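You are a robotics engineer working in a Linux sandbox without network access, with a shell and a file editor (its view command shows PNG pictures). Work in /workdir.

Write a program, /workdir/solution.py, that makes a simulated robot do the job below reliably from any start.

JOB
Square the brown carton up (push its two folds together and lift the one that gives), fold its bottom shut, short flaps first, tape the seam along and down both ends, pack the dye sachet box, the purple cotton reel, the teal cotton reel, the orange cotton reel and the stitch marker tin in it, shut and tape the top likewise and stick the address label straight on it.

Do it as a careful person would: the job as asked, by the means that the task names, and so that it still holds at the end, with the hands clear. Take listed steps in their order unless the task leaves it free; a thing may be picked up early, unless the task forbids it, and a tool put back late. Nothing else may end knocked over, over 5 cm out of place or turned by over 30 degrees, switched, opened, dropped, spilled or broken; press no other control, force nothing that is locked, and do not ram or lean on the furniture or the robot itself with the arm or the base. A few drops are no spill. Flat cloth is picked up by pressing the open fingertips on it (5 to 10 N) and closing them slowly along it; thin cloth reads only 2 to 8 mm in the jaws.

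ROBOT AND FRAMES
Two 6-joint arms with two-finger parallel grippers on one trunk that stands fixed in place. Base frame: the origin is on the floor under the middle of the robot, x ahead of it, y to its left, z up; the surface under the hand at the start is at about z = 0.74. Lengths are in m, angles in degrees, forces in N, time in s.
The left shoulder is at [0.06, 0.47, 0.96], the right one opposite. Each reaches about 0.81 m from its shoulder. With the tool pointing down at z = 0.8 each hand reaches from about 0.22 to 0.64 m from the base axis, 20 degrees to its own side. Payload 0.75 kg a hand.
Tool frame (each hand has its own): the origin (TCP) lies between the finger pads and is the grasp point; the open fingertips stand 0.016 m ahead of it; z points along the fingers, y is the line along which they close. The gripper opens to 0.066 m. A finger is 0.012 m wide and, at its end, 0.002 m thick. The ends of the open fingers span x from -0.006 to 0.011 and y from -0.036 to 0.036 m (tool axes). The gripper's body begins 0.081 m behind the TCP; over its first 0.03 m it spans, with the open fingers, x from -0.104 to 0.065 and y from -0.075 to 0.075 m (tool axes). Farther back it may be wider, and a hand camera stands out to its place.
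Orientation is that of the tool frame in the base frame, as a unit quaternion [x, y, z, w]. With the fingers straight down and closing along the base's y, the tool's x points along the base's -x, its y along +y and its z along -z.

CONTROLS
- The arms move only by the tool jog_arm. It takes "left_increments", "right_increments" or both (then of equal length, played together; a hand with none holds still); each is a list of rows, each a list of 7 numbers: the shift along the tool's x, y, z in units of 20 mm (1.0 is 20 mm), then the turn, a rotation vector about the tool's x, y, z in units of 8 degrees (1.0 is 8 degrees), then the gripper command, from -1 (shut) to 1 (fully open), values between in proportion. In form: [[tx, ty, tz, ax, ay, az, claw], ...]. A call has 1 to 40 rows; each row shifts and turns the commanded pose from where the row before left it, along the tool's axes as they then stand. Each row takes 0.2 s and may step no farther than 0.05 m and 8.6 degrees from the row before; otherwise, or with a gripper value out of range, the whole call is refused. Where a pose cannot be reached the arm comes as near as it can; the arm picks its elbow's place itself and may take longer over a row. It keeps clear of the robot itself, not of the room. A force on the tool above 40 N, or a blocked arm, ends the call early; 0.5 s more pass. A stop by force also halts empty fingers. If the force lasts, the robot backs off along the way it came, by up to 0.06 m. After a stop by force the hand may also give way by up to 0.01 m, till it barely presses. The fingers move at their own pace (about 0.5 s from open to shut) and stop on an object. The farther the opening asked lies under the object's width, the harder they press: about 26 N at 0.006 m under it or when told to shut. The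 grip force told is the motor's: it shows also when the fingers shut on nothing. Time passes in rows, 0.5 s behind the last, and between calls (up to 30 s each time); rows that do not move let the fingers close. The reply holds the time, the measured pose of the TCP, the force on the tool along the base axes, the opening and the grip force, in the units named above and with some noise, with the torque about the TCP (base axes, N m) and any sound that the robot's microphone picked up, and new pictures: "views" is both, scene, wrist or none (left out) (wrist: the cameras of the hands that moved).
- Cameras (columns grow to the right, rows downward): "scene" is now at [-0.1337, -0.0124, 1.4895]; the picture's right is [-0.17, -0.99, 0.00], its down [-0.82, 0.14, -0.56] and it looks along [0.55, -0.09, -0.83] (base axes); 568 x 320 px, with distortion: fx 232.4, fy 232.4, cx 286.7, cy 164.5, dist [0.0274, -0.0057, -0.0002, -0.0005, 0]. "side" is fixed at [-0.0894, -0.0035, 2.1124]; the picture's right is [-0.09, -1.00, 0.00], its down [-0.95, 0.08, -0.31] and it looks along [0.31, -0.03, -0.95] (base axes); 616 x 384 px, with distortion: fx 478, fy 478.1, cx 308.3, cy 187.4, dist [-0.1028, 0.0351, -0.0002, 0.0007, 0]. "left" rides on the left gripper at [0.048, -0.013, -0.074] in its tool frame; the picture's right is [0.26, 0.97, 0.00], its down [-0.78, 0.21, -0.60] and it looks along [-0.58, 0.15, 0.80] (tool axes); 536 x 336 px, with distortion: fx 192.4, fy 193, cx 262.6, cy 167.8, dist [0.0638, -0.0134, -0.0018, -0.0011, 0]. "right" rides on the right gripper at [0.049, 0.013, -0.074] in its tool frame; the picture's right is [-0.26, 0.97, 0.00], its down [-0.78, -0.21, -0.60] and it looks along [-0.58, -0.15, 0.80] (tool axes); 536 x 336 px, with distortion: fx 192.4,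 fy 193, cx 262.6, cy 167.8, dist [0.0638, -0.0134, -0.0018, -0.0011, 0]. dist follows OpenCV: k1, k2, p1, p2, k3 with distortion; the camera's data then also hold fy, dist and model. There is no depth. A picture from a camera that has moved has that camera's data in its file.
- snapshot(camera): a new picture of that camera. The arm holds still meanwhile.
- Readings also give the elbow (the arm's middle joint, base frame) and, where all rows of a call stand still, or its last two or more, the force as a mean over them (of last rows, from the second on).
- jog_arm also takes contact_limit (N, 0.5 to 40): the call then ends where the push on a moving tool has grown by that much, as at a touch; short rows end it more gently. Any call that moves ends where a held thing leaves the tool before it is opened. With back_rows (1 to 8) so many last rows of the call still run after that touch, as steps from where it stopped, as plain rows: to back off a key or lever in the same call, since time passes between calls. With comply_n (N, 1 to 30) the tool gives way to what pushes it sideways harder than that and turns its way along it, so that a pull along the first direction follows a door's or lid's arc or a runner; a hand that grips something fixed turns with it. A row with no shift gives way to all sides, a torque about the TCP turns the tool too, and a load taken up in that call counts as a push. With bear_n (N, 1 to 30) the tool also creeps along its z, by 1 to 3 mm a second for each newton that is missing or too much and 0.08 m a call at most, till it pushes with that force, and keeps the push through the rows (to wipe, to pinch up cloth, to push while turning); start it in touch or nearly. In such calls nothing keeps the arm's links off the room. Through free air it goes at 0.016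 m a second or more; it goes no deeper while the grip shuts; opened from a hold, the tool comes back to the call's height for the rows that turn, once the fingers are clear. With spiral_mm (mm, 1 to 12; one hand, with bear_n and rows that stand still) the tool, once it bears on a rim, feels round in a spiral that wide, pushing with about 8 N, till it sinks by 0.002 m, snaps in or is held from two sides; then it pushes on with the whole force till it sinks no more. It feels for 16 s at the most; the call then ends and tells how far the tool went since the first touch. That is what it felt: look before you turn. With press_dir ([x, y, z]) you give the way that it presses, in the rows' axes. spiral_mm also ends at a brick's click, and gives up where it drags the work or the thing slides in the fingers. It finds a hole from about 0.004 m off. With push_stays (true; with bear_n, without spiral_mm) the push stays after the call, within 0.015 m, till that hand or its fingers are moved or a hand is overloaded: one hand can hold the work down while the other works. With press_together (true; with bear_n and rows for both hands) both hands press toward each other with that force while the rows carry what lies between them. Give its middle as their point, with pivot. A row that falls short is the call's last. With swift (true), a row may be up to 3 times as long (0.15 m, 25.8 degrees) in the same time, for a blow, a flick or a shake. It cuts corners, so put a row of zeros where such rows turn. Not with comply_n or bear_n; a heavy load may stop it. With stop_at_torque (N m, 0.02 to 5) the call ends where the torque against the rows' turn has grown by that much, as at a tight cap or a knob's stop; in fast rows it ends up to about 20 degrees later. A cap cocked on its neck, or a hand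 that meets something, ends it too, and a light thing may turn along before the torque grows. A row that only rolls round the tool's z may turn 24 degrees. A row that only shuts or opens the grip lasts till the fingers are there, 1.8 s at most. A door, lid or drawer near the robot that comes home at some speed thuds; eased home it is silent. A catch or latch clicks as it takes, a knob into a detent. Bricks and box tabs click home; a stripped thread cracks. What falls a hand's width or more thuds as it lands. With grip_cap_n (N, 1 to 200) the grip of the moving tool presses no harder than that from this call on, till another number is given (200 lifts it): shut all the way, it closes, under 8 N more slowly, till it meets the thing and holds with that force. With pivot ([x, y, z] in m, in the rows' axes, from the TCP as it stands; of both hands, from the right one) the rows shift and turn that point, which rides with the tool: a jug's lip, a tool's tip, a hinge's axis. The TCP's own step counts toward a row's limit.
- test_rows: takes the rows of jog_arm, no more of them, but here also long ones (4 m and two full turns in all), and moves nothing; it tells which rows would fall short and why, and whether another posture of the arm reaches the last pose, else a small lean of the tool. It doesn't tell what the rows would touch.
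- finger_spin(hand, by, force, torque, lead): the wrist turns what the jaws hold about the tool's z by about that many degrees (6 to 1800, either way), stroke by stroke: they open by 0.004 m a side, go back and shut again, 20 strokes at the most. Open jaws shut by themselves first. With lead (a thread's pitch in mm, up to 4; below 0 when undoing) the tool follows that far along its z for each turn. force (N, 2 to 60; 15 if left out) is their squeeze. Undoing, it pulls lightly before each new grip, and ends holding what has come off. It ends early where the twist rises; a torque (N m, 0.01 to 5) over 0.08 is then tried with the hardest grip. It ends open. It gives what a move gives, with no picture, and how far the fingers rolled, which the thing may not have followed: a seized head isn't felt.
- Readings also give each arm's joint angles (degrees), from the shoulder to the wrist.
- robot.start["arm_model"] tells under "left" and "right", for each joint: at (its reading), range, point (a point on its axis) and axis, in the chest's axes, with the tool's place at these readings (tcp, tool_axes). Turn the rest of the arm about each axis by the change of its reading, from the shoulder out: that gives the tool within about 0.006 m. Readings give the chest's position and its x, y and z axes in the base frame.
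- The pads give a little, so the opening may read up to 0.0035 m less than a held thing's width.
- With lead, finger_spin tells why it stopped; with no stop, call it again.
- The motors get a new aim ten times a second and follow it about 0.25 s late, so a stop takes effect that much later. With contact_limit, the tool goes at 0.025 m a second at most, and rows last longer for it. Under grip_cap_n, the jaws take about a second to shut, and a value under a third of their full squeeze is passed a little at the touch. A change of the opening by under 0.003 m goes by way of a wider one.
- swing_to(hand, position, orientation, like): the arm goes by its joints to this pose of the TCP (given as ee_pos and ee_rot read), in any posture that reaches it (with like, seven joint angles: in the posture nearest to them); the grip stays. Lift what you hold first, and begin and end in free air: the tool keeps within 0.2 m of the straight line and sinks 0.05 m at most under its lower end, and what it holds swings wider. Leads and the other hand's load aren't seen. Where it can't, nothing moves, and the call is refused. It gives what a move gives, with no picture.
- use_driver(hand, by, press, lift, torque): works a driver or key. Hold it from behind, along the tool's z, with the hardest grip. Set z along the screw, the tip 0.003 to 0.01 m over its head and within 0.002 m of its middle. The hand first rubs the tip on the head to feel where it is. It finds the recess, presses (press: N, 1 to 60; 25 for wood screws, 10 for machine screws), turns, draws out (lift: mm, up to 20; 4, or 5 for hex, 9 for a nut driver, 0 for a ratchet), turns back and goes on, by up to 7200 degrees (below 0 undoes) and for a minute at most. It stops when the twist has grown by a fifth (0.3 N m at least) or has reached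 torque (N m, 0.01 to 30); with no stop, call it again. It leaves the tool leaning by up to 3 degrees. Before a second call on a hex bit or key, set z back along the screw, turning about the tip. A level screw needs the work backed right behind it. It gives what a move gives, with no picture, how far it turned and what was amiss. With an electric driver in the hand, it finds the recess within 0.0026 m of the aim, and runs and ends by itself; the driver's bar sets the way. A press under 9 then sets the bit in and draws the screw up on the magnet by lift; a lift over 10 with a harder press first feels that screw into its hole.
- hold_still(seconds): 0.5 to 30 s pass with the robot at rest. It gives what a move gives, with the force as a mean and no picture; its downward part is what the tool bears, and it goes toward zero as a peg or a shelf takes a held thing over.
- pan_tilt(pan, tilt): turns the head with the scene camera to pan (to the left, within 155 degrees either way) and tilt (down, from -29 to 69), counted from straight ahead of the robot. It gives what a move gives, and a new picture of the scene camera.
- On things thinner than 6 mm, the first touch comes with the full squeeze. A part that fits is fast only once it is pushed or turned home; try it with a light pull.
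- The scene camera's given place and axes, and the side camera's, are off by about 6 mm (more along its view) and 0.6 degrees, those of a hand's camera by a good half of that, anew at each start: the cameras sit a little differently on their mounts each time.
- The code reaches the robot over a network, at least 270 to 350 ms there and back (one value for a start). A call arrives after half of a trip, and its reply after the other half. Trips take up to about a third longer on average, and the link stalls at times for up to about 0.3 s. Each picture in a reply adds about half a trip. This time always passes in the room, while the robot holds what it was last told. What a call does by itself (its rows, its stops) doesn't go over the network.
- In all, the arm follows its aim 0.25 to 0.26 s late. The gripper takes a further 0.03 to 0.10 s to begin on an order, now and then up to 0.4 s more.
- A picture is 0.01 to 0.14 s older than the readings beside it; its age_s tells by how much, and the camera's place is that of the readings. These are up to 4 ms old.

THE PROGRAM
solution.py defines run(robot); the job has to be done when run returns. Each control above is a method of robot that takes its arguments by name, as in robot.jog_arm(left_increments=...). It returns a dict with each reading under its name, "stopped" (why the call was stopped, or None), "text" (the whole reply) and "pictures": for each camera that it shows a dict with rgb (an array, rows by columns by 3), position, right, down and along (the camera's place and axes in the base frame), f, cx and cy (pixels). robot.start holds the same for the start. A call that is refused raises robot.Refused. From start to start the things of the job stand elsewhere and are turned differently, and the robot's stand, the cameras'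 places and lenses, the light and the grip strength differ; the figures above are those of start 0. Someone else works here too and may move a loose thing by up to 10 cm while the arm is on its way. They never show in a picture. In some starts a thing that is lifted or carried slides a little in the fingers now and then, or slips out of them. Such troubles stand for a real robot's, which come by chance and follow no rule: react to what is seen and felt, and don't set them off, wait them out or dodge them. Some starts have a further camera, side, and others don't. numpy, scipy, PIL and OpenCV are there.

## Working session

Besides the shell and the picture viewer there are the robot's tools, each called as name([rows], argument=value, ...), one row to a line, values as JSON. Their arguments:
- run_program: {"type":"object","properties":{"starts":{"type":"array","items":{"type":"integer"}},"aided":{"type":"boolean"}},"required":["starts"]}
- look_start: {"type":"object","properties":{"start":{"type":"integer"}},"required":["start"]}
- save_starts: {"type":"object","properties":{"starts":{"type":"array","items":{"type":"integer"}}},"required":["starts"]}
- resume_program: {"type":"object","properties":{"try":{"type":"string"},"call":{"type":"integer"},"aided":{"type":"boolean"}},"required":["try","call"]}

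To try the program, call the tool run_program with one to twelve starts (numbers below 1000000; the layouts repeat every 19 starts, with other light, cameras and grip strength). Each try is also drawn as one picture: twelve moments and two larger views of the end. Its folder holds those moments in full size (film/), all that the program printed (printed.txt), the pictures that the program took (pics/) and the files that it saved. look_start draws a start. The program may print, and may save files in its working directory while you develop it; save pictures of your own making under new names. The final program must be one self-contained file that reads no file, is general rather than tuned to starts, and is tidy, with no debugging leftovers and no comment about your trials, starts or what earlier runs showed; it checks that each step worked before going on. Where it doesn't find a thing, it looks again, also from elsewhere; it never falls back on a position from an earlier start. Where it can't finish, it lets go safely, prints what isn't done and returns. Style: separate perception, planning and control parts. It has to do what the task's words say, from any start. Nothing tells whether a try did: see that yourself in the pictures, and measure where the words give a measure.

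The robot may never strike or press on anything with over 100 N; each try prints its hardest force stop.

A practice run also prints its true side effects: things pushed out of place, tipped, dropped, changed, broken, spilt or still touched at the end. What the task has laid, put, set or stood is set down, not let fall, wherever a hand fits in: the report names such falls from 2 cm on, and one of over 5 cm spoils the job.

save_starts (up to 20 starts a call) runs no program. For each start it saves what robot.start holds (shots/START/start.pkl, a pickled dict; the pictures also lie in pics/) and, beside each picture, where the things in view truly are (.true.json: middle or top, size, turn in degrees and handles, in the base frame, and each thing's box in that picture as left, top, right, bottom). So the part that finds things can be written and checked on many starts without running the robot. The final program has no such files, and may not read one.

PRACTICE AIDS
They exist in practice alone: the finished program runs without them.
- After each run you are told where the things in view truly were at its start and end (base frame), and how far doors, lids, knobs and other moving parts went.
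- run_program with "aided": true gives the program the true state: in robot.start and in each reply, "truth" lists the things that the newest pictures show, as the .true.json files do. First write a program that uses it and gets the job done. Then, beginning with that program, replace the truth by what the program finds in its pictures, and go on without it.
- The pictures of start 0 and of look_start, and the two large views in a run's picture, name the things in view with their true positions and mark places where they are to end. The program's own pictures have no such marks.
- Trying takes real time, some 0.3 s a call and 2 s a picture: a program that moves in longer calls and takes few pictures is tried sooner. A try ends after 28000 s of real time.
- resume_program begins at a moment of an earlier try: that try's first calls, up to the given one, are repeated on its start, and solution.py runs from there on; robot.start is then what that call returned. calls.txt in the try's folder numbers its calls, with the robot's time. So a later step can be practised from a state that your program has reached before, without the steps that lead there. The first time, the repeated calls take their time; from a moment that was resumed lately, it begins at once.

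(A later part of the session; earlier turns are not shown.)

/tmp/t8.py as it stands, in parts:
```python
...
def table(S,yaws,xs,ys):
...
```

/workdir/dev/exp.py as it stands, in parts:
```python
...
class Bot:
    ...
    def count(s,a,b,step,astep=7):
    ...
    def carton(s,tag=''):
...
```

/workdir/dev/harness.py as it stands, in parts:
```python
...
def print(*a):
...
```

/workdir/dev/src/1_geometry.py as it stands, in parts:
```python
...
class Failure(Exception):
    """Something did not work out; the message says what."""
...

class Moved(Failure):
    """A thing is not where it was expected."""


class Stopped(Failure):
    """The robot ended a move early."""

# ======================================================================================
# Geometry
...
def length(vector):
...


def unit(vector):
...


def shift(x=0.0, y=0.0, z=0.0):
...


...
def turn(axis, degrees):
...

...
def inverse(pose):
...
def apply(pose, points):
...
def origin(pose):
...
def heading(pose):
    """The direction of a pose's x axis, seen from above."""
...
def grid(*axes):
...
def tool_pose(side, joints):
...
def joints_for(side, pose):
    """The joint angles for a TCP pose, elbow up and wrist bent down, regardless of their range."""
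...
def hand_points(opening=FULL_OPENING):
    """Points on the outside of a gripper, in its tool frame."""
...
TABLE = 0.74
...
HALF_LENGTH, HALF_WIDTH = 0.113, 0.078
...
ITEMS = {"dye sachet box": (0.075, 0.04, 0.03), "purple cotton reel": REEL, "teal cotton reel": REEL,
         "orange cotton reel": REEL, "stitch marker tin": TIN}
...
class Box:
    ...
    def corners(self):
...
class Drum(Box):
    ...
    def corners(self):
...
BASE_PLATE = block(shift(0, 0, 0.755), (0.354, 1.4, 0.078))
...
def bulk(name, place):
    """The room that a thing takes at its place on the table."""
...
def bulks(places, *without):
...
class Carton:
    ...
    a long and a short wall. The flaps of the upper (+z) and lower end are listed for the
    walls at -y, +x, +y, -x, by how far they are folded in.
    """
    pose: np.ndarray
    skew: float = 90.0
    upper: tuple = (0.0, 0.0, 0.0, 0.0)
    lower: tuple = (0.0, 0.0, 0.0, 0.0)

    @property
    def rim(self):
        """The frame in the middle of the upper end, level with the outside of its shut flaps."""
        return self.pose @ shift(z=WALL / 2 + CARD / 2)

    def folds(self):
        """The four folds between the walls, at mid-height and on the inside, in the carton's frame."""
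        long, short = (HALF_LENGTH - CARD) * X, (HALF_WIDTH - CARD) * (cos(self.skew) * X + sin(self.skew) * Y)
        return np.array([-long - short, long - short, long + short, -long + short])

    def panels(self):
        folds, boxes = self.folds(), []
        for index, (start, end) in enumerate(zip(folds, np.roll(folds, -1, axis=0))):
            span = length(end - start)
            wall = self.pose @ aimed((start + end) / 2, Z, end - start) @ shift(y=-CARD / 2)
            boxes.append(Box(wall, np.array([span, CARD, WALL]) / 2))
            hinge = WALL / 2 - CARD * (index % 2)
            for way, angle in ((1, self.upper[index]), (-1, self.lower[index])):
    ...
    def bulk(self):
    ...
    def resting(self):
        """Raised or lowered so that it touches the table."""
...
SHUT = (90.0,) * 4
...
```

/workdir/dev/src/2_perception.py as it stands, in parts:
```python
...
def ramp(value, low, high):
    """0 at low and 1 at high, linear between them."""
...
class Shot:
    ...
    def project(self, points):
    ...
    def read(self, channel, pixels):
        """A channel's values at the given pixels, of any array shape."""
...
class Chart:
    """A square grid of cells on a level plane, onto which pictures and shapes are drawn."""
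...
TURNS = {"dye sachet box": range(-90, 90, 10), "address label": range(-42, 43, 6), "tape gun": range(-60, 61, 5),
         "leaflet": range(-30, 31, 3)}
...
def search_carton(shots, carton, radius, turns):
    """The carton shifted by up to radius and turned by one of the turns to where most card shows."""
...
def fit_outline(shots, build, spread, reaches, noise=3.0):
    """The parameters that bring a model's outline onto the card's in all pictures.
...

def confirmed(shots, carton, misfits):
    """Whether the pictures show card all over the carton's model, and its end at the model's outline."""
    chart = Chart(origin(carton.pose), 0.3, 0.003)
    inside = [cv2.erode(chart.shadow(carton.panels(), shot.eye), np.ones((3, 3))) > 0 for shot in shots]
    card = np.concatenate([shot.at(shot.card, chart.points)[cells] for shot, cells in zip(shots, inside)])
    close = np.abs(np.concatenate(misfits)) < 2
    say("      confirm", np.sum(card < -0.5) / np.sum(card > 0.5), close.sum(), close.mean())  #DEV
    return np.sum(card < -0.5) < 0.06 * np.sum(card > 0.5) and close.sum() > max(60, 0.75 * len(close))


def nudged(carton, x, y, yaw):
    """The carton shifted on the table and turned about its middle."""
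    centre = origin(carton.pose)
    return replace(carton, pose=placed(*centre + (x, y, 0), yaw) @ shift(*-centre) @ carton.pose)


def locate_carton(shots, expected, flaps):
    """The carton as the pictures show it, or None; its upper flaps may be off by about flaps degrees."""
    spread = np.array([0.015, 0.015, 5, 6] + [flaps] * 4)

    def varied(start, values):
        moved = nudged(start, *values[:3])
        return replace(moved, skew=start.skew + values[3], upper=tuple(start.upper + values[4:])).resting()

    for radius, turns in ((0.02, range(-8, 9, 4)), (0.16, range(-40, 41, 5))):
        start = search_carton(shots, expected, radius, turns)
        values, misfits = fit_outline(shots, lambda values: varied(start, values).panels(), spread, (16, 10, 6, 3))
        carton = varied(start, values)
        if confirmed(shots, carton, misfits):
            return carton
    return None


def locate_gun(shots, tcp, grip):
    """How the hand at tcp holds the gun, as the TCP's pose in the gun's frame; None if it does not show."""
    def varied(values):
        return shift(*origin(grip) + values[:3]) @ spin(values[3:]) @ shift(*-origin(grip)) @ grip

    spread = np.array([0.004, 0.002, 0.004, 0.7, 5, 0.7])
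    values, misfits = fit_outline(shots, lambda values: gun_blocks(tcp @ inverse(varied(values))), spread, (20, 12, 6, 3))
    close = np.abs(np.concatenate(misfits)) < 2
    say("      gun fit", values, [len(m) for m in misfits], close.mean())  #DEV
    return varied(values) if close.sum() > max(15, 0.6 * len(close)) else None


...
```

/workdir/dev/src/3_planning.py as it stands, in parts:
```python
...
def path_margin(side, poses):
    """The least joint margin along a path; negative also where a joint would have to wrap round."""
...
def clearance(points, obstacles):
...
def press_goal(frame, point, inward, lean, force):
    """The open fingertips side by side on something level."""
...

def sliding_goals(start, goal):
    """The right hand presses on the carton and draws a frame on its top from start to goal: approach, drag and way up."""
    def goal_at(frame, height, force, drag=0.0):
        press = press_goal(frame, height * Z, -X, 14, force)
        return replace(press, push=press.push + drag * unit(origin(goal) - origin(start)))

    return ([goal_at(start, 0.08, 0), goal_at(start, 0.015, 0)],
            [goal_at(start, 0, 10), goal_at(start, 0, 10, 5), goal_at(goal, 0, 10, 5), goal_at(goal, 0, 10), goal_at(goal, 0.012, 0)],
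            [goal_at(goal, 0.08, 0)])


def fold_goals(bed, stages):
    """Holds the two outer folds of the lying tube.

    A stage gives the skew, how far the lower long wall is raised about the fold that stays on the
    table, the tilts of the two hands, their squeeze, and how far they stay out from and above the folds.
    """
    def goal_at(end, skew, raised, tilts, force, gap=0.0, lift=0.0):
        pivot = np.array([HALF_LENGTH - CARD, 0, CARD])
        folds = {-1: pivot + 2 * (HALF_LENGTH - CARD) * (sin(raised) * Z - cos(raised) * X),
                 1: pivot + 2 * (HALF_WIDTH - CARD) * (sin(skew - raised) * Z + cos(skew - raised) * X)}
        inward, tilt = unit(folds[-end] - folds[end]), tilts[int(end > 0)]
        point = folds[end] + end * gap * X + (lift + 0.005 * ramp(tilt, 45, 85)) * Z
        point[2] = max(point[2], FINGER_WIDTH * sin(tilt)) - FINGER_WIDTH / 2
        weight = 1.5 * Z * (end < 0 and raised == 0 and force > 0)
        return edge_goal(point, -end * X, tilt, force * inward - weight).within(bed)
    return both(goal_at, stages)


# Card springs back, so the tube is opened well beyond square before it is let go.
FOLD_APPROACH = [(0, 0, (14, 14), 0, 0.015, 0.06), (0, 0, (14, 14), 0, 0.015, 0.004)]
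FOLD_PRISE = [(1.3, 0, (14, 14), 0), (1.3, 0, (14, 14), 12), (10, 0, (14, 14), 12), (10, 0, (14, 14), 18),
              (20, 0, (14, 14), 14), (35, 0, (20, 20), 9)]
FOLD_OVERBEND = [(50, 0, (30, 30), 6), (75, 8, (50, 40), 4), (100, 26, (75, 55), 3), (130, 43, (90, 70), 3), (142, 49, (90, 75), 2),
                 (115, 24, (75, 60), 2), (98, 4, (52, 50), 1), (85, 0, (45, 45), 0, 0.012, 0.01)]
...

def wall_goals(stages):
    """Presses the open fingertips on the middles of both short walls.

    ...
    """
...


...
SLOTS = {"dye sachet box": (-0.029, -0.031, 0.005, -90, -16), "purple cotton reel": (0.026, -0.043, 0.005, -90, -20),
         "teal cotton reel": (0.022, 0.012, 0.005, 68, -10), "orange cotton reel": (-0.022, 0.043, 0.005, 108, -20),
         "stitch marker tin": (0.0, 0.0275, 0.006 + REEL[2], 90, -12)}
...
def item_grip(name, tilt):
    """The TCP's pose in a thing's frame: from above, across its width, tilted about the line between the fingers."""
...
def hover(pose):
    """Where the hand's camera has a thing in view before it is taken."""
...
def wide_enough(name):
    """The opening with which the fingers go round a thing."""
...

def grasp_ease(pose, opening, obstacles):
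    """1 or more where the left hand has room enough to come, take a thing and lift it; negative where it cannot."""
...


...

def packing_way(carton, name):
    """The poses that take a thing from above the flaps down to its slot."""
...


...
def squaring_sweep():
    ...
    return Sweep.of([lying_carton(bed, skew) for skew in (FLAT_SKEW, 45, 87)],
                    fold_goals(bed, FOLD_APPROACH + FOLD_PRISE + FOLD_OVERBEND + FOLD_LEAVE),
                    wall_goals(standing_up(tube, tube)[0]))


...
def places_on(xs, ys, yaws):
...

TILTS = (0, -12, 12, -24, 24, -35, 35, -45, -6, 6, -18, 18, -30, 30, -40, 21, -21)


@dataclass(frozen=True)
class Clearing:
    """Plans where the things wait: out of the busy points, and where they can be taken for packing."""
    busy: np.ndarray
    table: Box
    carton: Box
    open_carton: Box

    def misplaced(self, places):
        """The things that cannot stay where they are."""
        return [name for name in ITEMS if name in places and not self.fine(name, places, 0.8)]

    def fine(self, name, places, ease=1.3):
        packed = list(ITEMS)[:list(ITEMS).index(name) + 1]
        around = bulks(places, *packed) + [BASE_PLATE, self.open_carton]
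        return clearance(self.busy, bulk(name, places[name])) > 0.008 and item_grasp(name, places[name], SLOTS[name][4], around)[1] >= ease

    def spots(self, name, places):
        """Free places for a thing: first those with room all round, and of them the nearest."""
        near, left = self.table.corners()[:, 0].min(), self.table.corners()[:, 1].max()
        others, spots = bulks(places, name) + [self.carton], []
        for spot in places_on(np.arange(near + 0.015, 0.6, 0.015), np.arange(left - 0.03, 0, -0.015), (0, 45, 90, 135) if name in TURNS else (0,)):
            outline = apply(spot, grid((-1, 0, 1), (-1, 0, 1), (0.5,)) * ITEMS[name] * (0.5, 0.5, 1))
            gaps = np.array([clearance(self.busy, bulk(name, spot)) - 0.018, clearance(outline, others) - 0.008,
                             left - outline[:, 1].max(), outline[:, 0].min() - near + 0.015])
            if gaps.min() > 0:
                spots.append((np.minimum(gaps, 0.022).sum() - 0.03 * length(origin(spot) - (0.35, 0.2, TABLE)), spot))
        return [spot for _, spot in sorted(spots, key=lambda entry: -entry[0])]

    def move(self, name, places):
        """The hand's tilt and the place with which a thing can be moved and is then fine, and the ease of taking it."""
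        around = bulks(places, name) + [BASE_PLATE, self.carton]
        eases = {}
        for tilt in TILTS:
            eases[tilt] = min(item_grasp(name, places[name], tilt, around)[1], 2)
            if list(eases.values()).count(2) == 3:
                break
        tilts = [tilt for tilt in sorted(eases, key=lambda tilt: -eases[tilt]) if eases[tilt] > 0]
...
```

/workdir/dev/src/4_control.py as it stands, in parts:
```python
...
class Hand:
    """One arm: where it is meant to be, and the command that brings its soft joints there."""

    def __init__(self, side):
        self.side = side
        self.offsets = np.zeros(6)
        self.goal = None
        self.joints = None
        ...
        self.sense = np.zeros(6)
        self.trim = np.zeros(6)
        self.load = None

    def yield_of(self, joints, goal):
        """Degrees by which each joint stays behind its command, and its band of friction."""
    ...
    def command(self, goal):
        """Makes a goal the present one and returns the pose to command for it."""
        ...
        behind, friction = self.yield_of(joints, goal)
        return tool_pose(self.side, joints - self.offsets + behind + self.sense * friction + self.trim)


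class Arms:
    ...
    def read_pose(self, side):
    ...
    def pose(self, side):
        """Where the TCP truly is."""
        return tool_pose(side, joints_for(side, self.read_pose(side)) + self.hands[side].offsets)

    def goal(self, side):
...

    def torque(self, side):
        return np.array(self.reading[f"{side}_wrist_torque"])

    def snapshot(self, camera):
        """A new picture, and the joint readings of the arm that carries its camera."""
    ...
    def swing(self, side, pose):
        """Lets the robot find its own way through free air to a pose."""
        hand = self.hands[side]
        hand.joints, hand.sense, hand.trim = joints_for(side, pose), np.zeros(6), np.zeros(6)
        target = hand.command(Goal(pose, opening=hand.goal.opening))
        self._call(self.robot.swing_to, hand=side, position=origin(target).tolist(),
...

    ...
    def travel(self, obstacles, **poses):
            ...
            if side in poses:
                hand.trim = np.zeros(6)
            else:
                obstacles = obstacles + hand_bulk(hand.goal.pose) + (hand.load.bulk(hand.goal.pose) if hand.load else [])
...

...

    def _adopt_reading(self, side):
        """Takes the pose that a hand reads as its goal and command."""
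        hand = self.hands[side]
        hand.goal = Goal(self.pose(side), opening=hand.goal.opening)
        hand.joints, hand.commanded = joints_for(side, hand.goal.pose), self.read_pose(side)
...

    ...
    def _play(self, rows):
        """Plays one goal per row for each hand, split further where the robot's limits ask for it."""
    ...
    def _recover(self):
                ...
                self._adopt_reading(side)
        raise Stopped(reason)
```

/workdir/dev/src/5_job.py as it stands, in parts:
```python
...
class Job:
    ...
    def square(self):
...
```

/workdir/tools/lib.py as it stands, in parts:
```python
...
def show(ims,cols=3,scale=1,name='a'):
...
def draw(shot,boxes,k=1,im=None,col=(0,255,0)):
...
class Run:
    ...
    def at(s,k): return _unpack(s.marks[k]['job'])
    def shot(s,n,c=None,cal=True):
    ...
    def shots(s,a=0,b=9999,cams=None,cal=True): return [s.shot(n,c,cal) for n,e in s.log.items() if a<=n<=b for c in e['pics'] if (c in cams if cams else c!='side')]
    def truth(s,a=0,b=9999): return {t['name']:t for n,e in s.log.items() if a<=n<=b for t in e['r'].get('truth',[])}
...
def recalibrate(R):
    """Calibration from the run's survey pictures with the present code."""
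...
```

```bash
cd /workdir; cat > tools/evloc.py <<'EOF'
# evloc.py run first last step : draw the fit of the carton in the pictures first..last, from the model at the start of step
exec(open('/workdir/tools/lib.py').read())
R=Run(sys.argv[1]); a,b,k=map(int,sys.argv[2:5]); recal=len(sys.argv)>5
S=R.shots(a,b); c=R.at(k).carton if k in R.marks else R.job.carton
T=R.truth(a,b); print([(n[13:],t.get('now')) for n,t in T.items() if n.startswith('brown carton ') and 'now' in t],T.get('brown carton inside'),T.get('brown carton',{}).get('tilt'))
t=time.time(); f=locate_carton(S,c,10); print(time.time()-t); f=f or c
print(origin(f.pose),heading(f.pose),f.skew,np.round(f.upper))
show([draw(s,f.panels()) for s in S]+[np.uint8(127+127*s.card) for s in S],3,0.85)
EOF
python3 tools/evloc.py 063_start15 161 163 9
```

```text
[('left top flap', 0.0), ('right top flap', -0.0), ('left wall', 87.4), ('front top flap', 1.2), ('back top flap', 0.3), ('right wall', 87.4), ('left bottom flap', 104.3), ('right bottom flap', 103.6)] {'name': 'brown carton inside', 'top': [0.326, 0.007, 0.763], 'size': [0.208, 0.138], 'yaw': -91.0} 90
      confirm nan 0 nan
      confirm nan 0 nan
0.3272736072540283
[ 0.3237 -0.0162  0.792 ] -95.26341354311798 92.29963908333698 [-1. -1. -3.  2.]/workdir/dev/src/2_perception.py:375: RuntimeWarning: invalid value encountered in scalar divide
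  say("      confirm", np.sum(card < -0.5) / np.sum(card > 0.5), close.sum(), close.mean())  #DEV
/workdir/dev/src/2_perception.py:375: RuntimeWarning: Mean of empty slice.
  say("      confirm", np.sum(card < -0.5) / np.sum(card > 0.5), close.sum(), close.mean())  #DEV
numpy/_core/_methods.py:144: RuntimeWarning: invalid value encountered in scalar divide
  ret = ret.dtype.type(ret / rcount)
```

View /workdir/view/a.png

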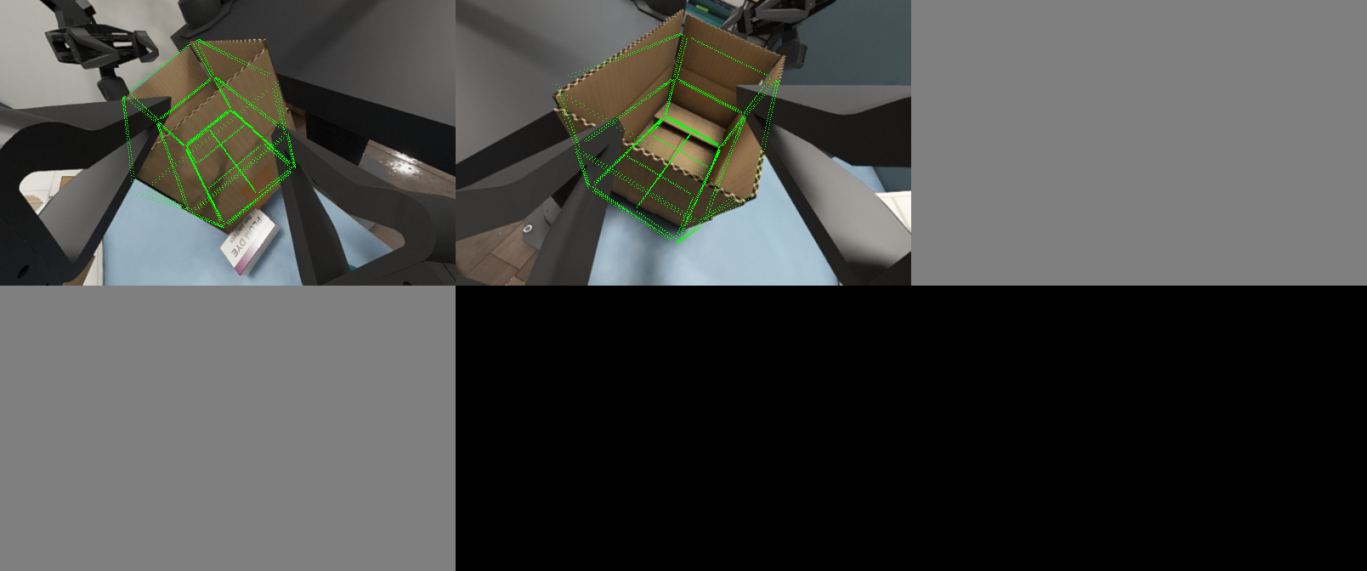

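```bash
cd /workdir; python3 - <<'EOF'
exec(open('/workdir/tools/lib.py').read())
say=lambda *a:None
R=Run('063_start15'); recalibrate(R); G=R.job.calibration.gains
S=R.shots(141,143)
R2=Run('059'); R2.job.calibration.gains=G
S2=R2.shots(280,999); print([(s.n,s.name) for s in S2]); S2=S2[-3:]
show([s.rgb for s in S+S2]+[np.uint8(255*ramp(s.warmth,0.1,0.45)) for s in S],3,0.85)
EOF
```

```text
[(280, 'scene'), (281, 'scene'), (282, 'scene'), (283, 'scene'), (284, 'scene'), (285, 'scene'), (286, 'scene'), (287, 'scene'), (288, 'left'), (289, 'right'), (290, 'scene')]
```

View /workdir/view/a.png

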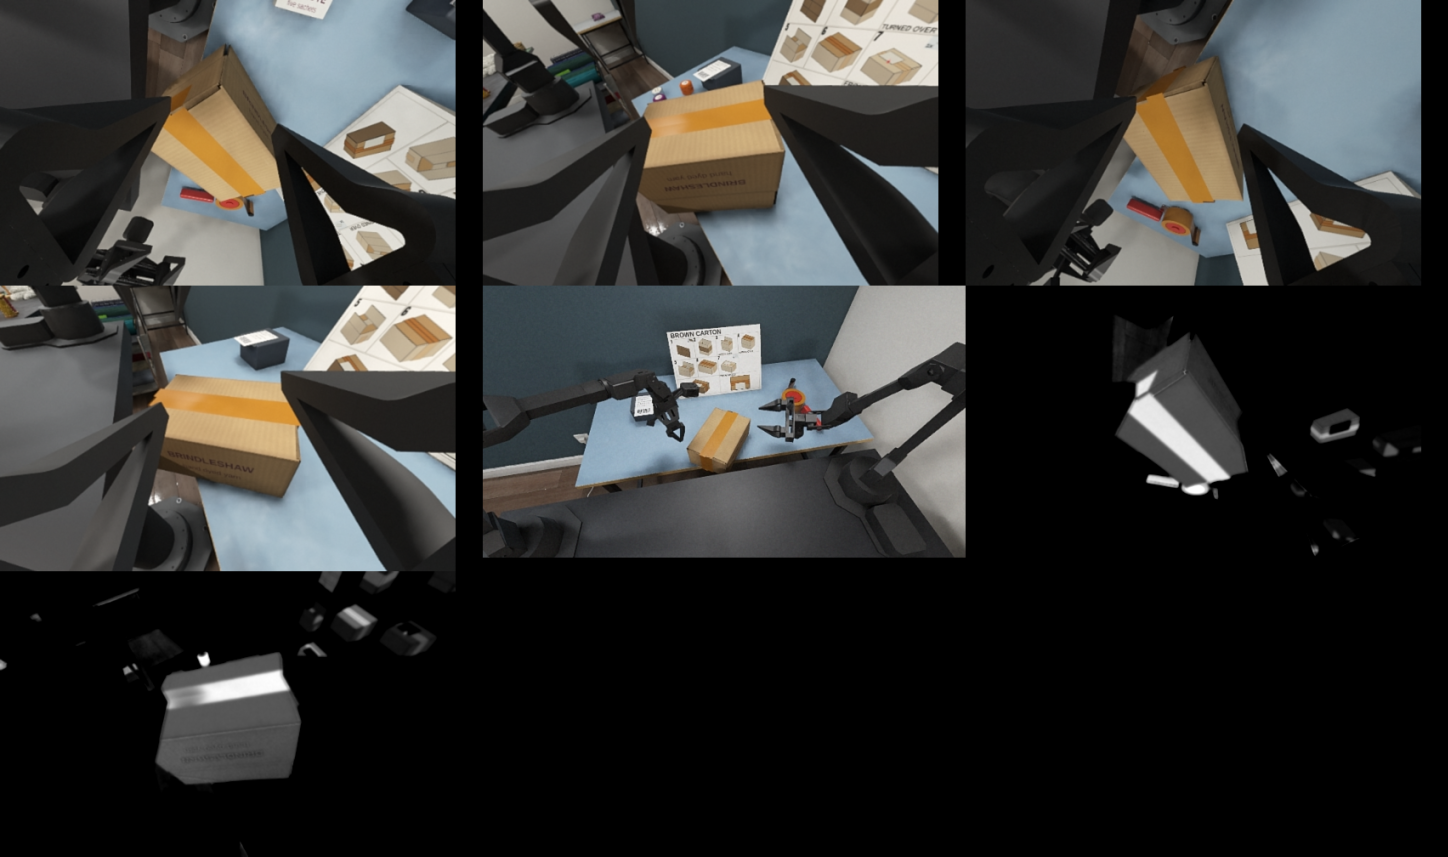

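```bash
cd /workdir; cat > tools/lane.py <<'EOF'
# unwrapped view of the tape's lane: near wall, top, far wall
def lane(shot,carton,k=2000):
    s=np.arange(-0.2,0.2,1/k); v=np.arange(0.08,-0.08,-1/k); S,V=np.meshgrid(s,v)
    u=np.clip(S,-HALF_LENGTH,HALF_LENGTH); P=np.stack([u,V,-np.abs(S-u)],-1)
    N=np.where((S!=u)[...,None],np.sign(S)[...,None]*X,Z); W=apply(carton.rim,P)
    face=np.sum((shot.eye-W)*(N@carton.rim[:3,:3].T),-1)>0.01
    im=cv2.remap(shot.rgb,np.float32(shot.project(W)),None,cv2.INTER_CUBIC)*face[...,None]; im=np.uint8(255*(im/255.)**0.7)
    for e in (-HALF_LENGTH,HALF_LENGTH): im[::4,int((e+0.2)*k)]=(0,0,255)
    im[len(v)//2,::8]=(0,0,255)
    return im
EOF
python3 - <<'EOF'
exec(open('/workdir/tools/lib.py').read()); exec(open('/workdir/tools/lane.py').read())
R=Run('063_start15'); c=R.at(8).carton; S=R.shots(141,144); print([(s.n,s.name) for s in S])
R2=Run('059'); S2=R2.shots(288,290)
show([lane(s,c) for s in S[:3]]+[lane(s,R2.job.carton) for s in S2],2,0.85)
EOF
```

```text
[(142, 'left'), (143, 'right'), (144, 'scene')]
```

View /workdir/view/a.png

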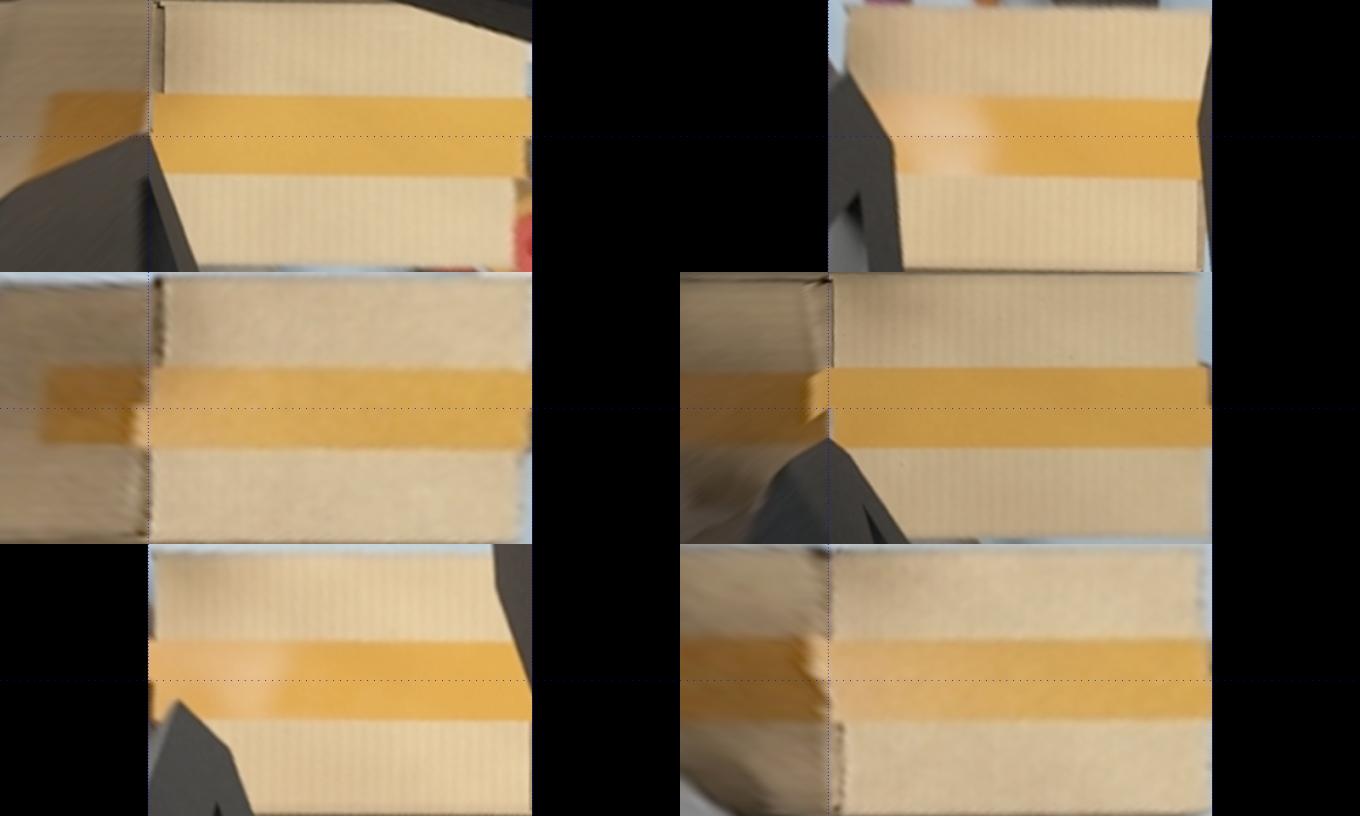

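```bash
cd /workdir; cp -r dev/src dev/src_old2; python3 - <<'EOF'
def sub(f,*pairs):
    p='/workdir/dev/src/'+f; s=open(p).read()
    for a,b in pairs:
        assert s.count(a)==1,(f,s.count(a),a[:70]); s=s.replace(a,b)
    open(p,'w').write(s)
def between(f,a,b,new):
    p='/workdir/dev/src/'+f; s=open(p).read(); i=s.index(a); j=s.index(b,i) if b else len(s)
    open(p,'w').write(s[:i]+new+s[j:])
open('/workdir/tools/ed.py','w').write('''def sub(f,*pairs):
    p='/workdir/dev/src/'+f; s=open(p).read()
    for a,b in pairs:
        assert s.count(a)==1,(f,s.count(a),a[:70]); s=s.replace(a,b)
    open(p,'w').write(s)
def between(f,a,b,new):
    p='/workdir/dev/src/'+f; s=open(p).read(); assert s.count(a)==1,(f,s.count(a),a); i=s.index(a); j=s.index(b,i) if b else len(s)
    open(p,'w').write(s[:i]+new+s[j:])
G,P,PL,C,J='1_geometry.py','2_perception.py','3_planning.py','4_control.py','5_job.py'
''')
G,P,PL,C,J='1_geometry.py','2_perception.py','3_planning.py','4_control.py','5_job.py'
between(G,'class Moved(Failure):','# ======','')
sub(G,('''    def folds(self):''','''    @property
    def lying(self):
        return abs(self.pose[2, 2]) < 0.5

    def with_flaps(self, long=None, short=None):
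        """The carton with both long or both short flaps of its upper end at another angle."""
        angles = zip(self.upper, (long, short) * 2)
        return replace(self, upper=tuple(old if new is None else new for old, new in angles))

    def folds(self):'''))
between(P,'def confirmed(','def nudged(','''def covers(shots, carton):
    """Whether the carton's model covers the card in the pictures, and little else."""
    chart = Chart(origin(carton.pose), 0.3, 0.003)
    inside, around = [], []
    for shot in shots:
        shadow, card = chart.shadow(carton.panels(), shot.eye), shot.at(shot.card, chart.points)
        inside.append(card[cv2.erode(shadow, np.ones((3, 3))) > 0])
        around.append(card[cv2.dilate(shadow, np.ones((9, 9))) > cv2.dilate(shadow, np.ones((5, 5)))])
    inside, around = (np.mean(card > 0.5) / (np.mean(np.abs(card) > 0.5) + 1e-9) for card in map(np.concatenate, (inside, around)))
    covers.last = f"in {inside:.3f} around {around:.2f}"  #DEV
    return inside > 0.94 and around < 0.35


def confirmed(shots, carton, misfits):
    """Whether the carton's model covers the card, and the card ends at the model's outline."""
    close = np.abs(np.concatenate(misfits)) < 2
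    covers(shots, carton), say("      confirm", covers.last, close.sum(), "%.2f" % (close.sum() / max(1, len(close))))  #DEV
    return covers(shots, carton) and close.sum() > max(60, 0.75 * len(close))


''')
between(P,'def locate_carton(','def locate_gun(','''def locate_carton(shots, guesses):
    """The carton as the pictures show it, starting from the first of the guesses that leads there; else None."""
    for (radius, turns), guess in itertools.product(((0.02, range(-8, 9, 4)), (0.16, range(-40, 41, 5))), guesses):
        start = search_carton(shots, guess, radius, turns)
        flaps = [1e-3 if guess.lying or guess.upper == SHUT else 3 if abs(angle) < 10 else 10 for angle in guess.upper]

        def varied(values):
            moved = nudged(start, *values[:3])
            return replace(moved, skew=start.skew + values[3], upper=tuple(np.round(start.upper + values[4:], 2))).resting()

        spread = np.array([0.015, 0.015, 5, 6] + flaps)
        values, misfits = fit_outline(shots, lambda values: varied(values).panels(), spread, (16, 10, 6, 3))
        if confirmed(shots, varied(values), misfits):
            return varied(values)
    return None


def taped_shares(shots, rim):
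    """How much of the tape's lane shows tape: down the -x end, along the seam and down the +x end."""
    across = np.linspace(-0.012, 0.012, 5)
    lanes = [(grid((-HALF_LENGTH,), across, np.linspace(-0.015, -0.04, 6)), -X), (grid(np.linspace(-0.1, 0.1, 21), across, (0,)), Z),
             (grid((HALF_LENGTH,), across, np.linspace(-0.015, -0.04, 6)), X)]
    shares = []
    for points, normal in lanes:
        facing = [shot for shot in shots if unit(apply(inverse(rim), shot.eye) - points.mean(axis=0)) @ normal > 0.15]
        warmth = np.max([np.zeros(len(points))] + [shot.at(shot.warmth, apply(rim, points)) for shot in facing], axis=0)
        say("      lane", len(facing), np.percentile(warmth, (5, 50, 95)).round(2))  #DEV
        shares.append(np.mean(warmth > 0.29))
    return np.array(shares)


''')
# planning
between(PL,'# Card springs back, so the tube is opened','def wall_goals(','''def fold_approach(skew):
    """The stages that bring the fingertips down beside the folds."""
    tilts = (np.interp(skew, (20, 35, 50, 85), (14, 20, 30, 45)),) * 2
    return [(skew, 0, tilts, 0, 0.015, lift) for lift in (0.06, 0.004)]


def fold_stages(skew):
    """The stages that open the tube from a skew. Card springs back, so they go well beyond square."""
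    tilts = fold_approach(skew)[0][2]
    stages = [(10, 0, (14, 14), 12), (10, 0, (14, 14), 18), (20, 0, (14, 14), 14), (35, 0, (20, 20), 9), (50, 0, (30, 30), 6),
              (75, 8, (50, 40), 4), (100, 26, (75, 55), 3), (130, 43, (90, 70), 3), (142, 49, (90, 75), 2)]
    return ([(skew, 0, tilts, force) for force in (0, np.interp(skew, (20, 75), (12, 4)))]
            + [stage for stage in stages if stage[0] > skew + 5])


FOLD_LEAVE = [(115, 24, (75, 60), 2), (98, 4, (52, 50), 1), (85, 0, (45, 45), 0, 0.012, 0.01), (85, 0, (45, 45), 0, 0.03, 0.06)]


''')
between(PL,'def sliding_goals(','def fold_goals(','''def sliding_goals(start, goal):
    """The right hand presses on the carton and draws a frame on its top from start to goal: approach, press, drag and way up."""
    def goal_at(frame, height, force, drag=0.0):
        press = press_goal(frame, height * Z, -X, 14, force)
        return replace(press, push=press.push + drag * unit(origin(goal) - origin(start)))

    return ([goal_at(start, 0.08, 0), goal_at(start, 0.015, 0)], [goal_at(start, 0, 0), goal_at(start, 0, 10)],
            [goal_at(start, 0, 10, 5), goal_at(goal, 0, 10, 5), goal_at(goal, 0, 10), goal_at(goal, 0.012, 0)],
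            [goal_at(goal, 0.08, 0)])


''')
sub(PL,('fold_goals(bed, FOLD_APPROACH + FOLD_PRISE + FOLD_OVERBEND + FOLD_LEAVE)','fold_goals(bed, fold_approach(0) + fold_stages(0) + FOLD_LEAVE)'))
between(PL,'def grasp_ease(','def packing_way(','''def grasp_ease(side, pose, opening, obstacles):
    """1 or more where a hand has room enough to come, take a thing and lift it; negative where it cannot."""
    margin = path_margin(side, [hover(pose), pose, shift(z=0.06) @ pose])
    if margin < 0:
        return margin
    hand = hand_points(opening)
    passed = np.vstack([apply(step, hand) for step in (pose, pose @ shift(z=-0.03), hover(pose), shift(z=0.03) @ pose, shift(z=0.06) @ pose)])
    above_table = apply(pose, hand[hand[:, 2] < -0.04])[:, 2].min() - TABLE - 0.006
    return min(min(clearance(passed, obstacles), above_table) / 0.006, margin / 4)


def item_grasp(side, name, place, tilt, obstacles):
    """The pose that takes a thing with the most room for a hand and its joints, and its ease."""
    yaws = (0, 180) if name in TURNS else range(0, 360, 15)
    poses = [place @ turn(Z, yaw) @ item_grip(name, tilt) for yaw in yaws]
    return max(((pose, min(grasp_ease(side, pose, wide_enough(name), obstacles), 4)) for pose in poses),
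               key=lambda entry: entry[1] - abs(joints_for(side, entry[0])[5]) / 400)


''')
between(PL,'TILTS = (0, -12',None,'''TILTS = (0, -12, 12, -24, 24, -35, 35, -45, -6, 6, -18, 18, -30, 30, -40, 21, -21)
AMPLE = 2


@dataclass(frozen=True)
class Transfer:
    """A thing to be moved to a spot, by which hand at what tilt, and how easily it is taken."""
    name: str
    spot: np.ndarray
    side: str
    tilt: float
    ease: float


@dataclass(frozen=True)
class Clearing:
    """Plans where the things wait: out of the busy points, and where they can be taken for packing."""
    busy: np.ndarray
    table: Box
    carton: Box
    open_carton: Box

    def fine(self, name, places, ease=1.3):
        """Whether a thing can stay where it is."""
        packed = list(ITEMS)[:list(ITEMS).index(name) + 1]
        around = bulks(places, *packed) + [BASE_PLATE, self.open_carton]
        return (clearance(self.busy, bulk(name, places[name])) > 0.008
                and item_grasp("left", name, places[name], SLOTS[name][4], around)[1] >= ease)

    def spots(self, name, places, for_good):
        """Free places for a thing, those with room all round first; for good, they are clear of the work."""
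        near, left = self.table.corners()[:, 0].min(), self.table.corners()[:, 1].max()
        others, spots = bulks(places, name) + [self.carton], []
        best = np.array([0.35, 0.2 if for_good else 0.0, TABLE])
        for spot in places_on(np.arange(near + 0.015, 0.6, 0.015), np.arange(left - 0.03, best[1] - 0.2, -0.015), (0, 45, 90, 135) if name in TURNS else (0,)):
            outline = apply(spot, grid((-1, 0, 1), (-1, 0, 1), (0.1, 0.5)) * ITEMS[name] * (0.5, 0.5, 1))
            gaps = np.array([clearance(self.busy, bulk(name, spot)) - 0.018 if for_good else 1, clearance(outline, others) - 0.008,
                             left - outline[:, 1].max(), outline[:, 0].min() - near + 0.015])
            if gaps.min() > 0:
                spots.append((np.minimum(gaps, 0.022).sum() - 0.03 * length(origin(spot) - best), spot))
        return [spot for _, spot in sorted(spots, key=lambda entry: -entry[0])][:80]

    def transfer(self, side, name, places):
        """The left hand puts a thing where it is fine; the right one puts it where the left one can take it with ease."""
        around = bulks(places, name) + [BASE_PLATE, self.carton]
        eases = {}
        for tilt in TILTS:
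            eases[tilt] = min(item_grasp(side, name, places[name], tilt, around)[1], AMPLE)
            if list(eases.values()).count(AMPLE) == 3:
                break
        tilts = [tilt for tilt in sorted(eases, key=lambda tilt: -eases[tilt]) if eases[tilt] > 0][:3]
        good = [other for other in ITEMS if other in places and other != name and self.fine(other, places)]

        def serves(spot):
            after = {**places, name: spot}
            if side == "right":
                return item_grasp("left", name, spot, 0, around)[1] >= AMPLE
            return all(self.fine(other, after) for other in [name] + good if length(origin(after[other]) - origin(spot)) < 0.16)

        for spot in filter(serves, self.spots(name, places, side == "left") if tilts else []):
            for tilt in tilts:
                if item_grasp(side, name, spot, tilt, around)[1] >= 1.2:
                    return Transfer(name, spot, side, tilt, eases[tilt])
        return None

    def next_transfer(self, places):
        """The thing to move next; None if none need or can be moved."""
        misplaced = [name for name in ITEMS if name in places and not self.fine(name, places, 0.8)]
        options = {}
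        for name in misplaced:
            options["left", name] = self.transfer("left", name, places)
            if options["left", name] and options["left", name].ease >= AMPLE:
                return options["left", name]
        if max((option.ease for option in options.values() if option), default=0) < 1.3:
            for name in misplaced:
                around = bulks(places, name) + [BASE_PLATE, self.carton]
                if all(item_grasp("left", name, places[name], tilt, around)[1] < 1.3 for tilt in TILTS):
                    options["right", name] = self.transfer("right", name, places)
        return max(filter(None, options.values()), key=lambda option: option.ease, default=None)
''')
# control
sub(C,('''        self.trim = np.zeros(6)
        self.load = None
''','''        self.trim = np.zeros(6)
        self.bias = np.zeros(3)
        self.load = None
'''),
('''    """One arm: where it is meant to be, and the command that brings its soft joints there."""
''','''    """One arm: where it is meant to be, and the command that brings its soft joints there.

    The offsets of its joints hold everywhere. The trim, found by its readings, and the bias,
    found by touch, hold for the work at hand.
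    """
'''),
('return tool_pose(self.side, joints - self.offsets + behind','return shift(*self.bias) @ tool_pose(self.side, joints - self.offsets + behind'),
('''        return tool_pose(side, joints_for(side, self.read_pose(side)) + self.hands[side].offsets)
''','''        hand = self.hands[side]
        return shift(*-hand.bias) @ tool_pose(side, joints_for(side, self.read_pose(side)) + hand.offsets)
'''),
('''                hand.trim = np.zeros(6)
            else:''','''                hand.trim, hand.bias = np.zeros(6), np.zeros(3)
            else:'''),
('''    def _adopt_reading(self, side):
        """Takes the pose that a hand reads as its goal and command."""
        hand = self.hands[side]
''','''    def feel(self, *sides):
        """Lets pressing hands find what they press on, and takes their goals to be there."""
        for _ in range(4):
            ways = {side: unit(self.goal(side).push) for side in sides}
            beyond = {side: (origin(self.pose(side)) - origin(self.goal(side).pose)) @ way for side, way in ways.items()}
            say("      feel", *(f"{side[0]} {1000 * beyond[side]:.1f} of {np.round(1000 * self.hands[side].bias, 1)}" for side in sides))  #DEV
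            for side in sides:
                self.hands[side].bias = self.hands[side].bias + beyond[side] * ways[side]
            if max(beyond.values()) < 0.001:
                return
            self._play({side: [self.goal(side)] * 2 for side in sides})
        raise Failure("the fingers did not meet what they were to press on")

    def _adopt_reading(self, side):
        """Takes the pose that a hand reads as its goal and command."""
        hand = self.hands[side]
        hand.bias = np.zeros(3)
'''),
('raise Stopped(reason)','raise Failure(reason.split(";")[0])'),
('''    def torque(self, side):
        return np.array(self.reading[f"{side}_wrist_torque"])

''',''))
EOF
grep -n "Moved\|Stopped" dev/src/*.py
```

```text
dev/src/5_job.py:132:            raise Moved(f"the {name} was not where it had been")
dev/src/5_job.py:136:            raise Moved(f"the {name} was not where it had been")
dev/src/5_job.py:163:            raise Moved(f"the fingers did not close on the {name}")
dev/src/5_job.py:412:        except Moved as news:
dev/src/5_job.py:424:            print(f"Stopped: {failure}. Not done: {', '.join(what for what, _ in steps[index:])}.")
```

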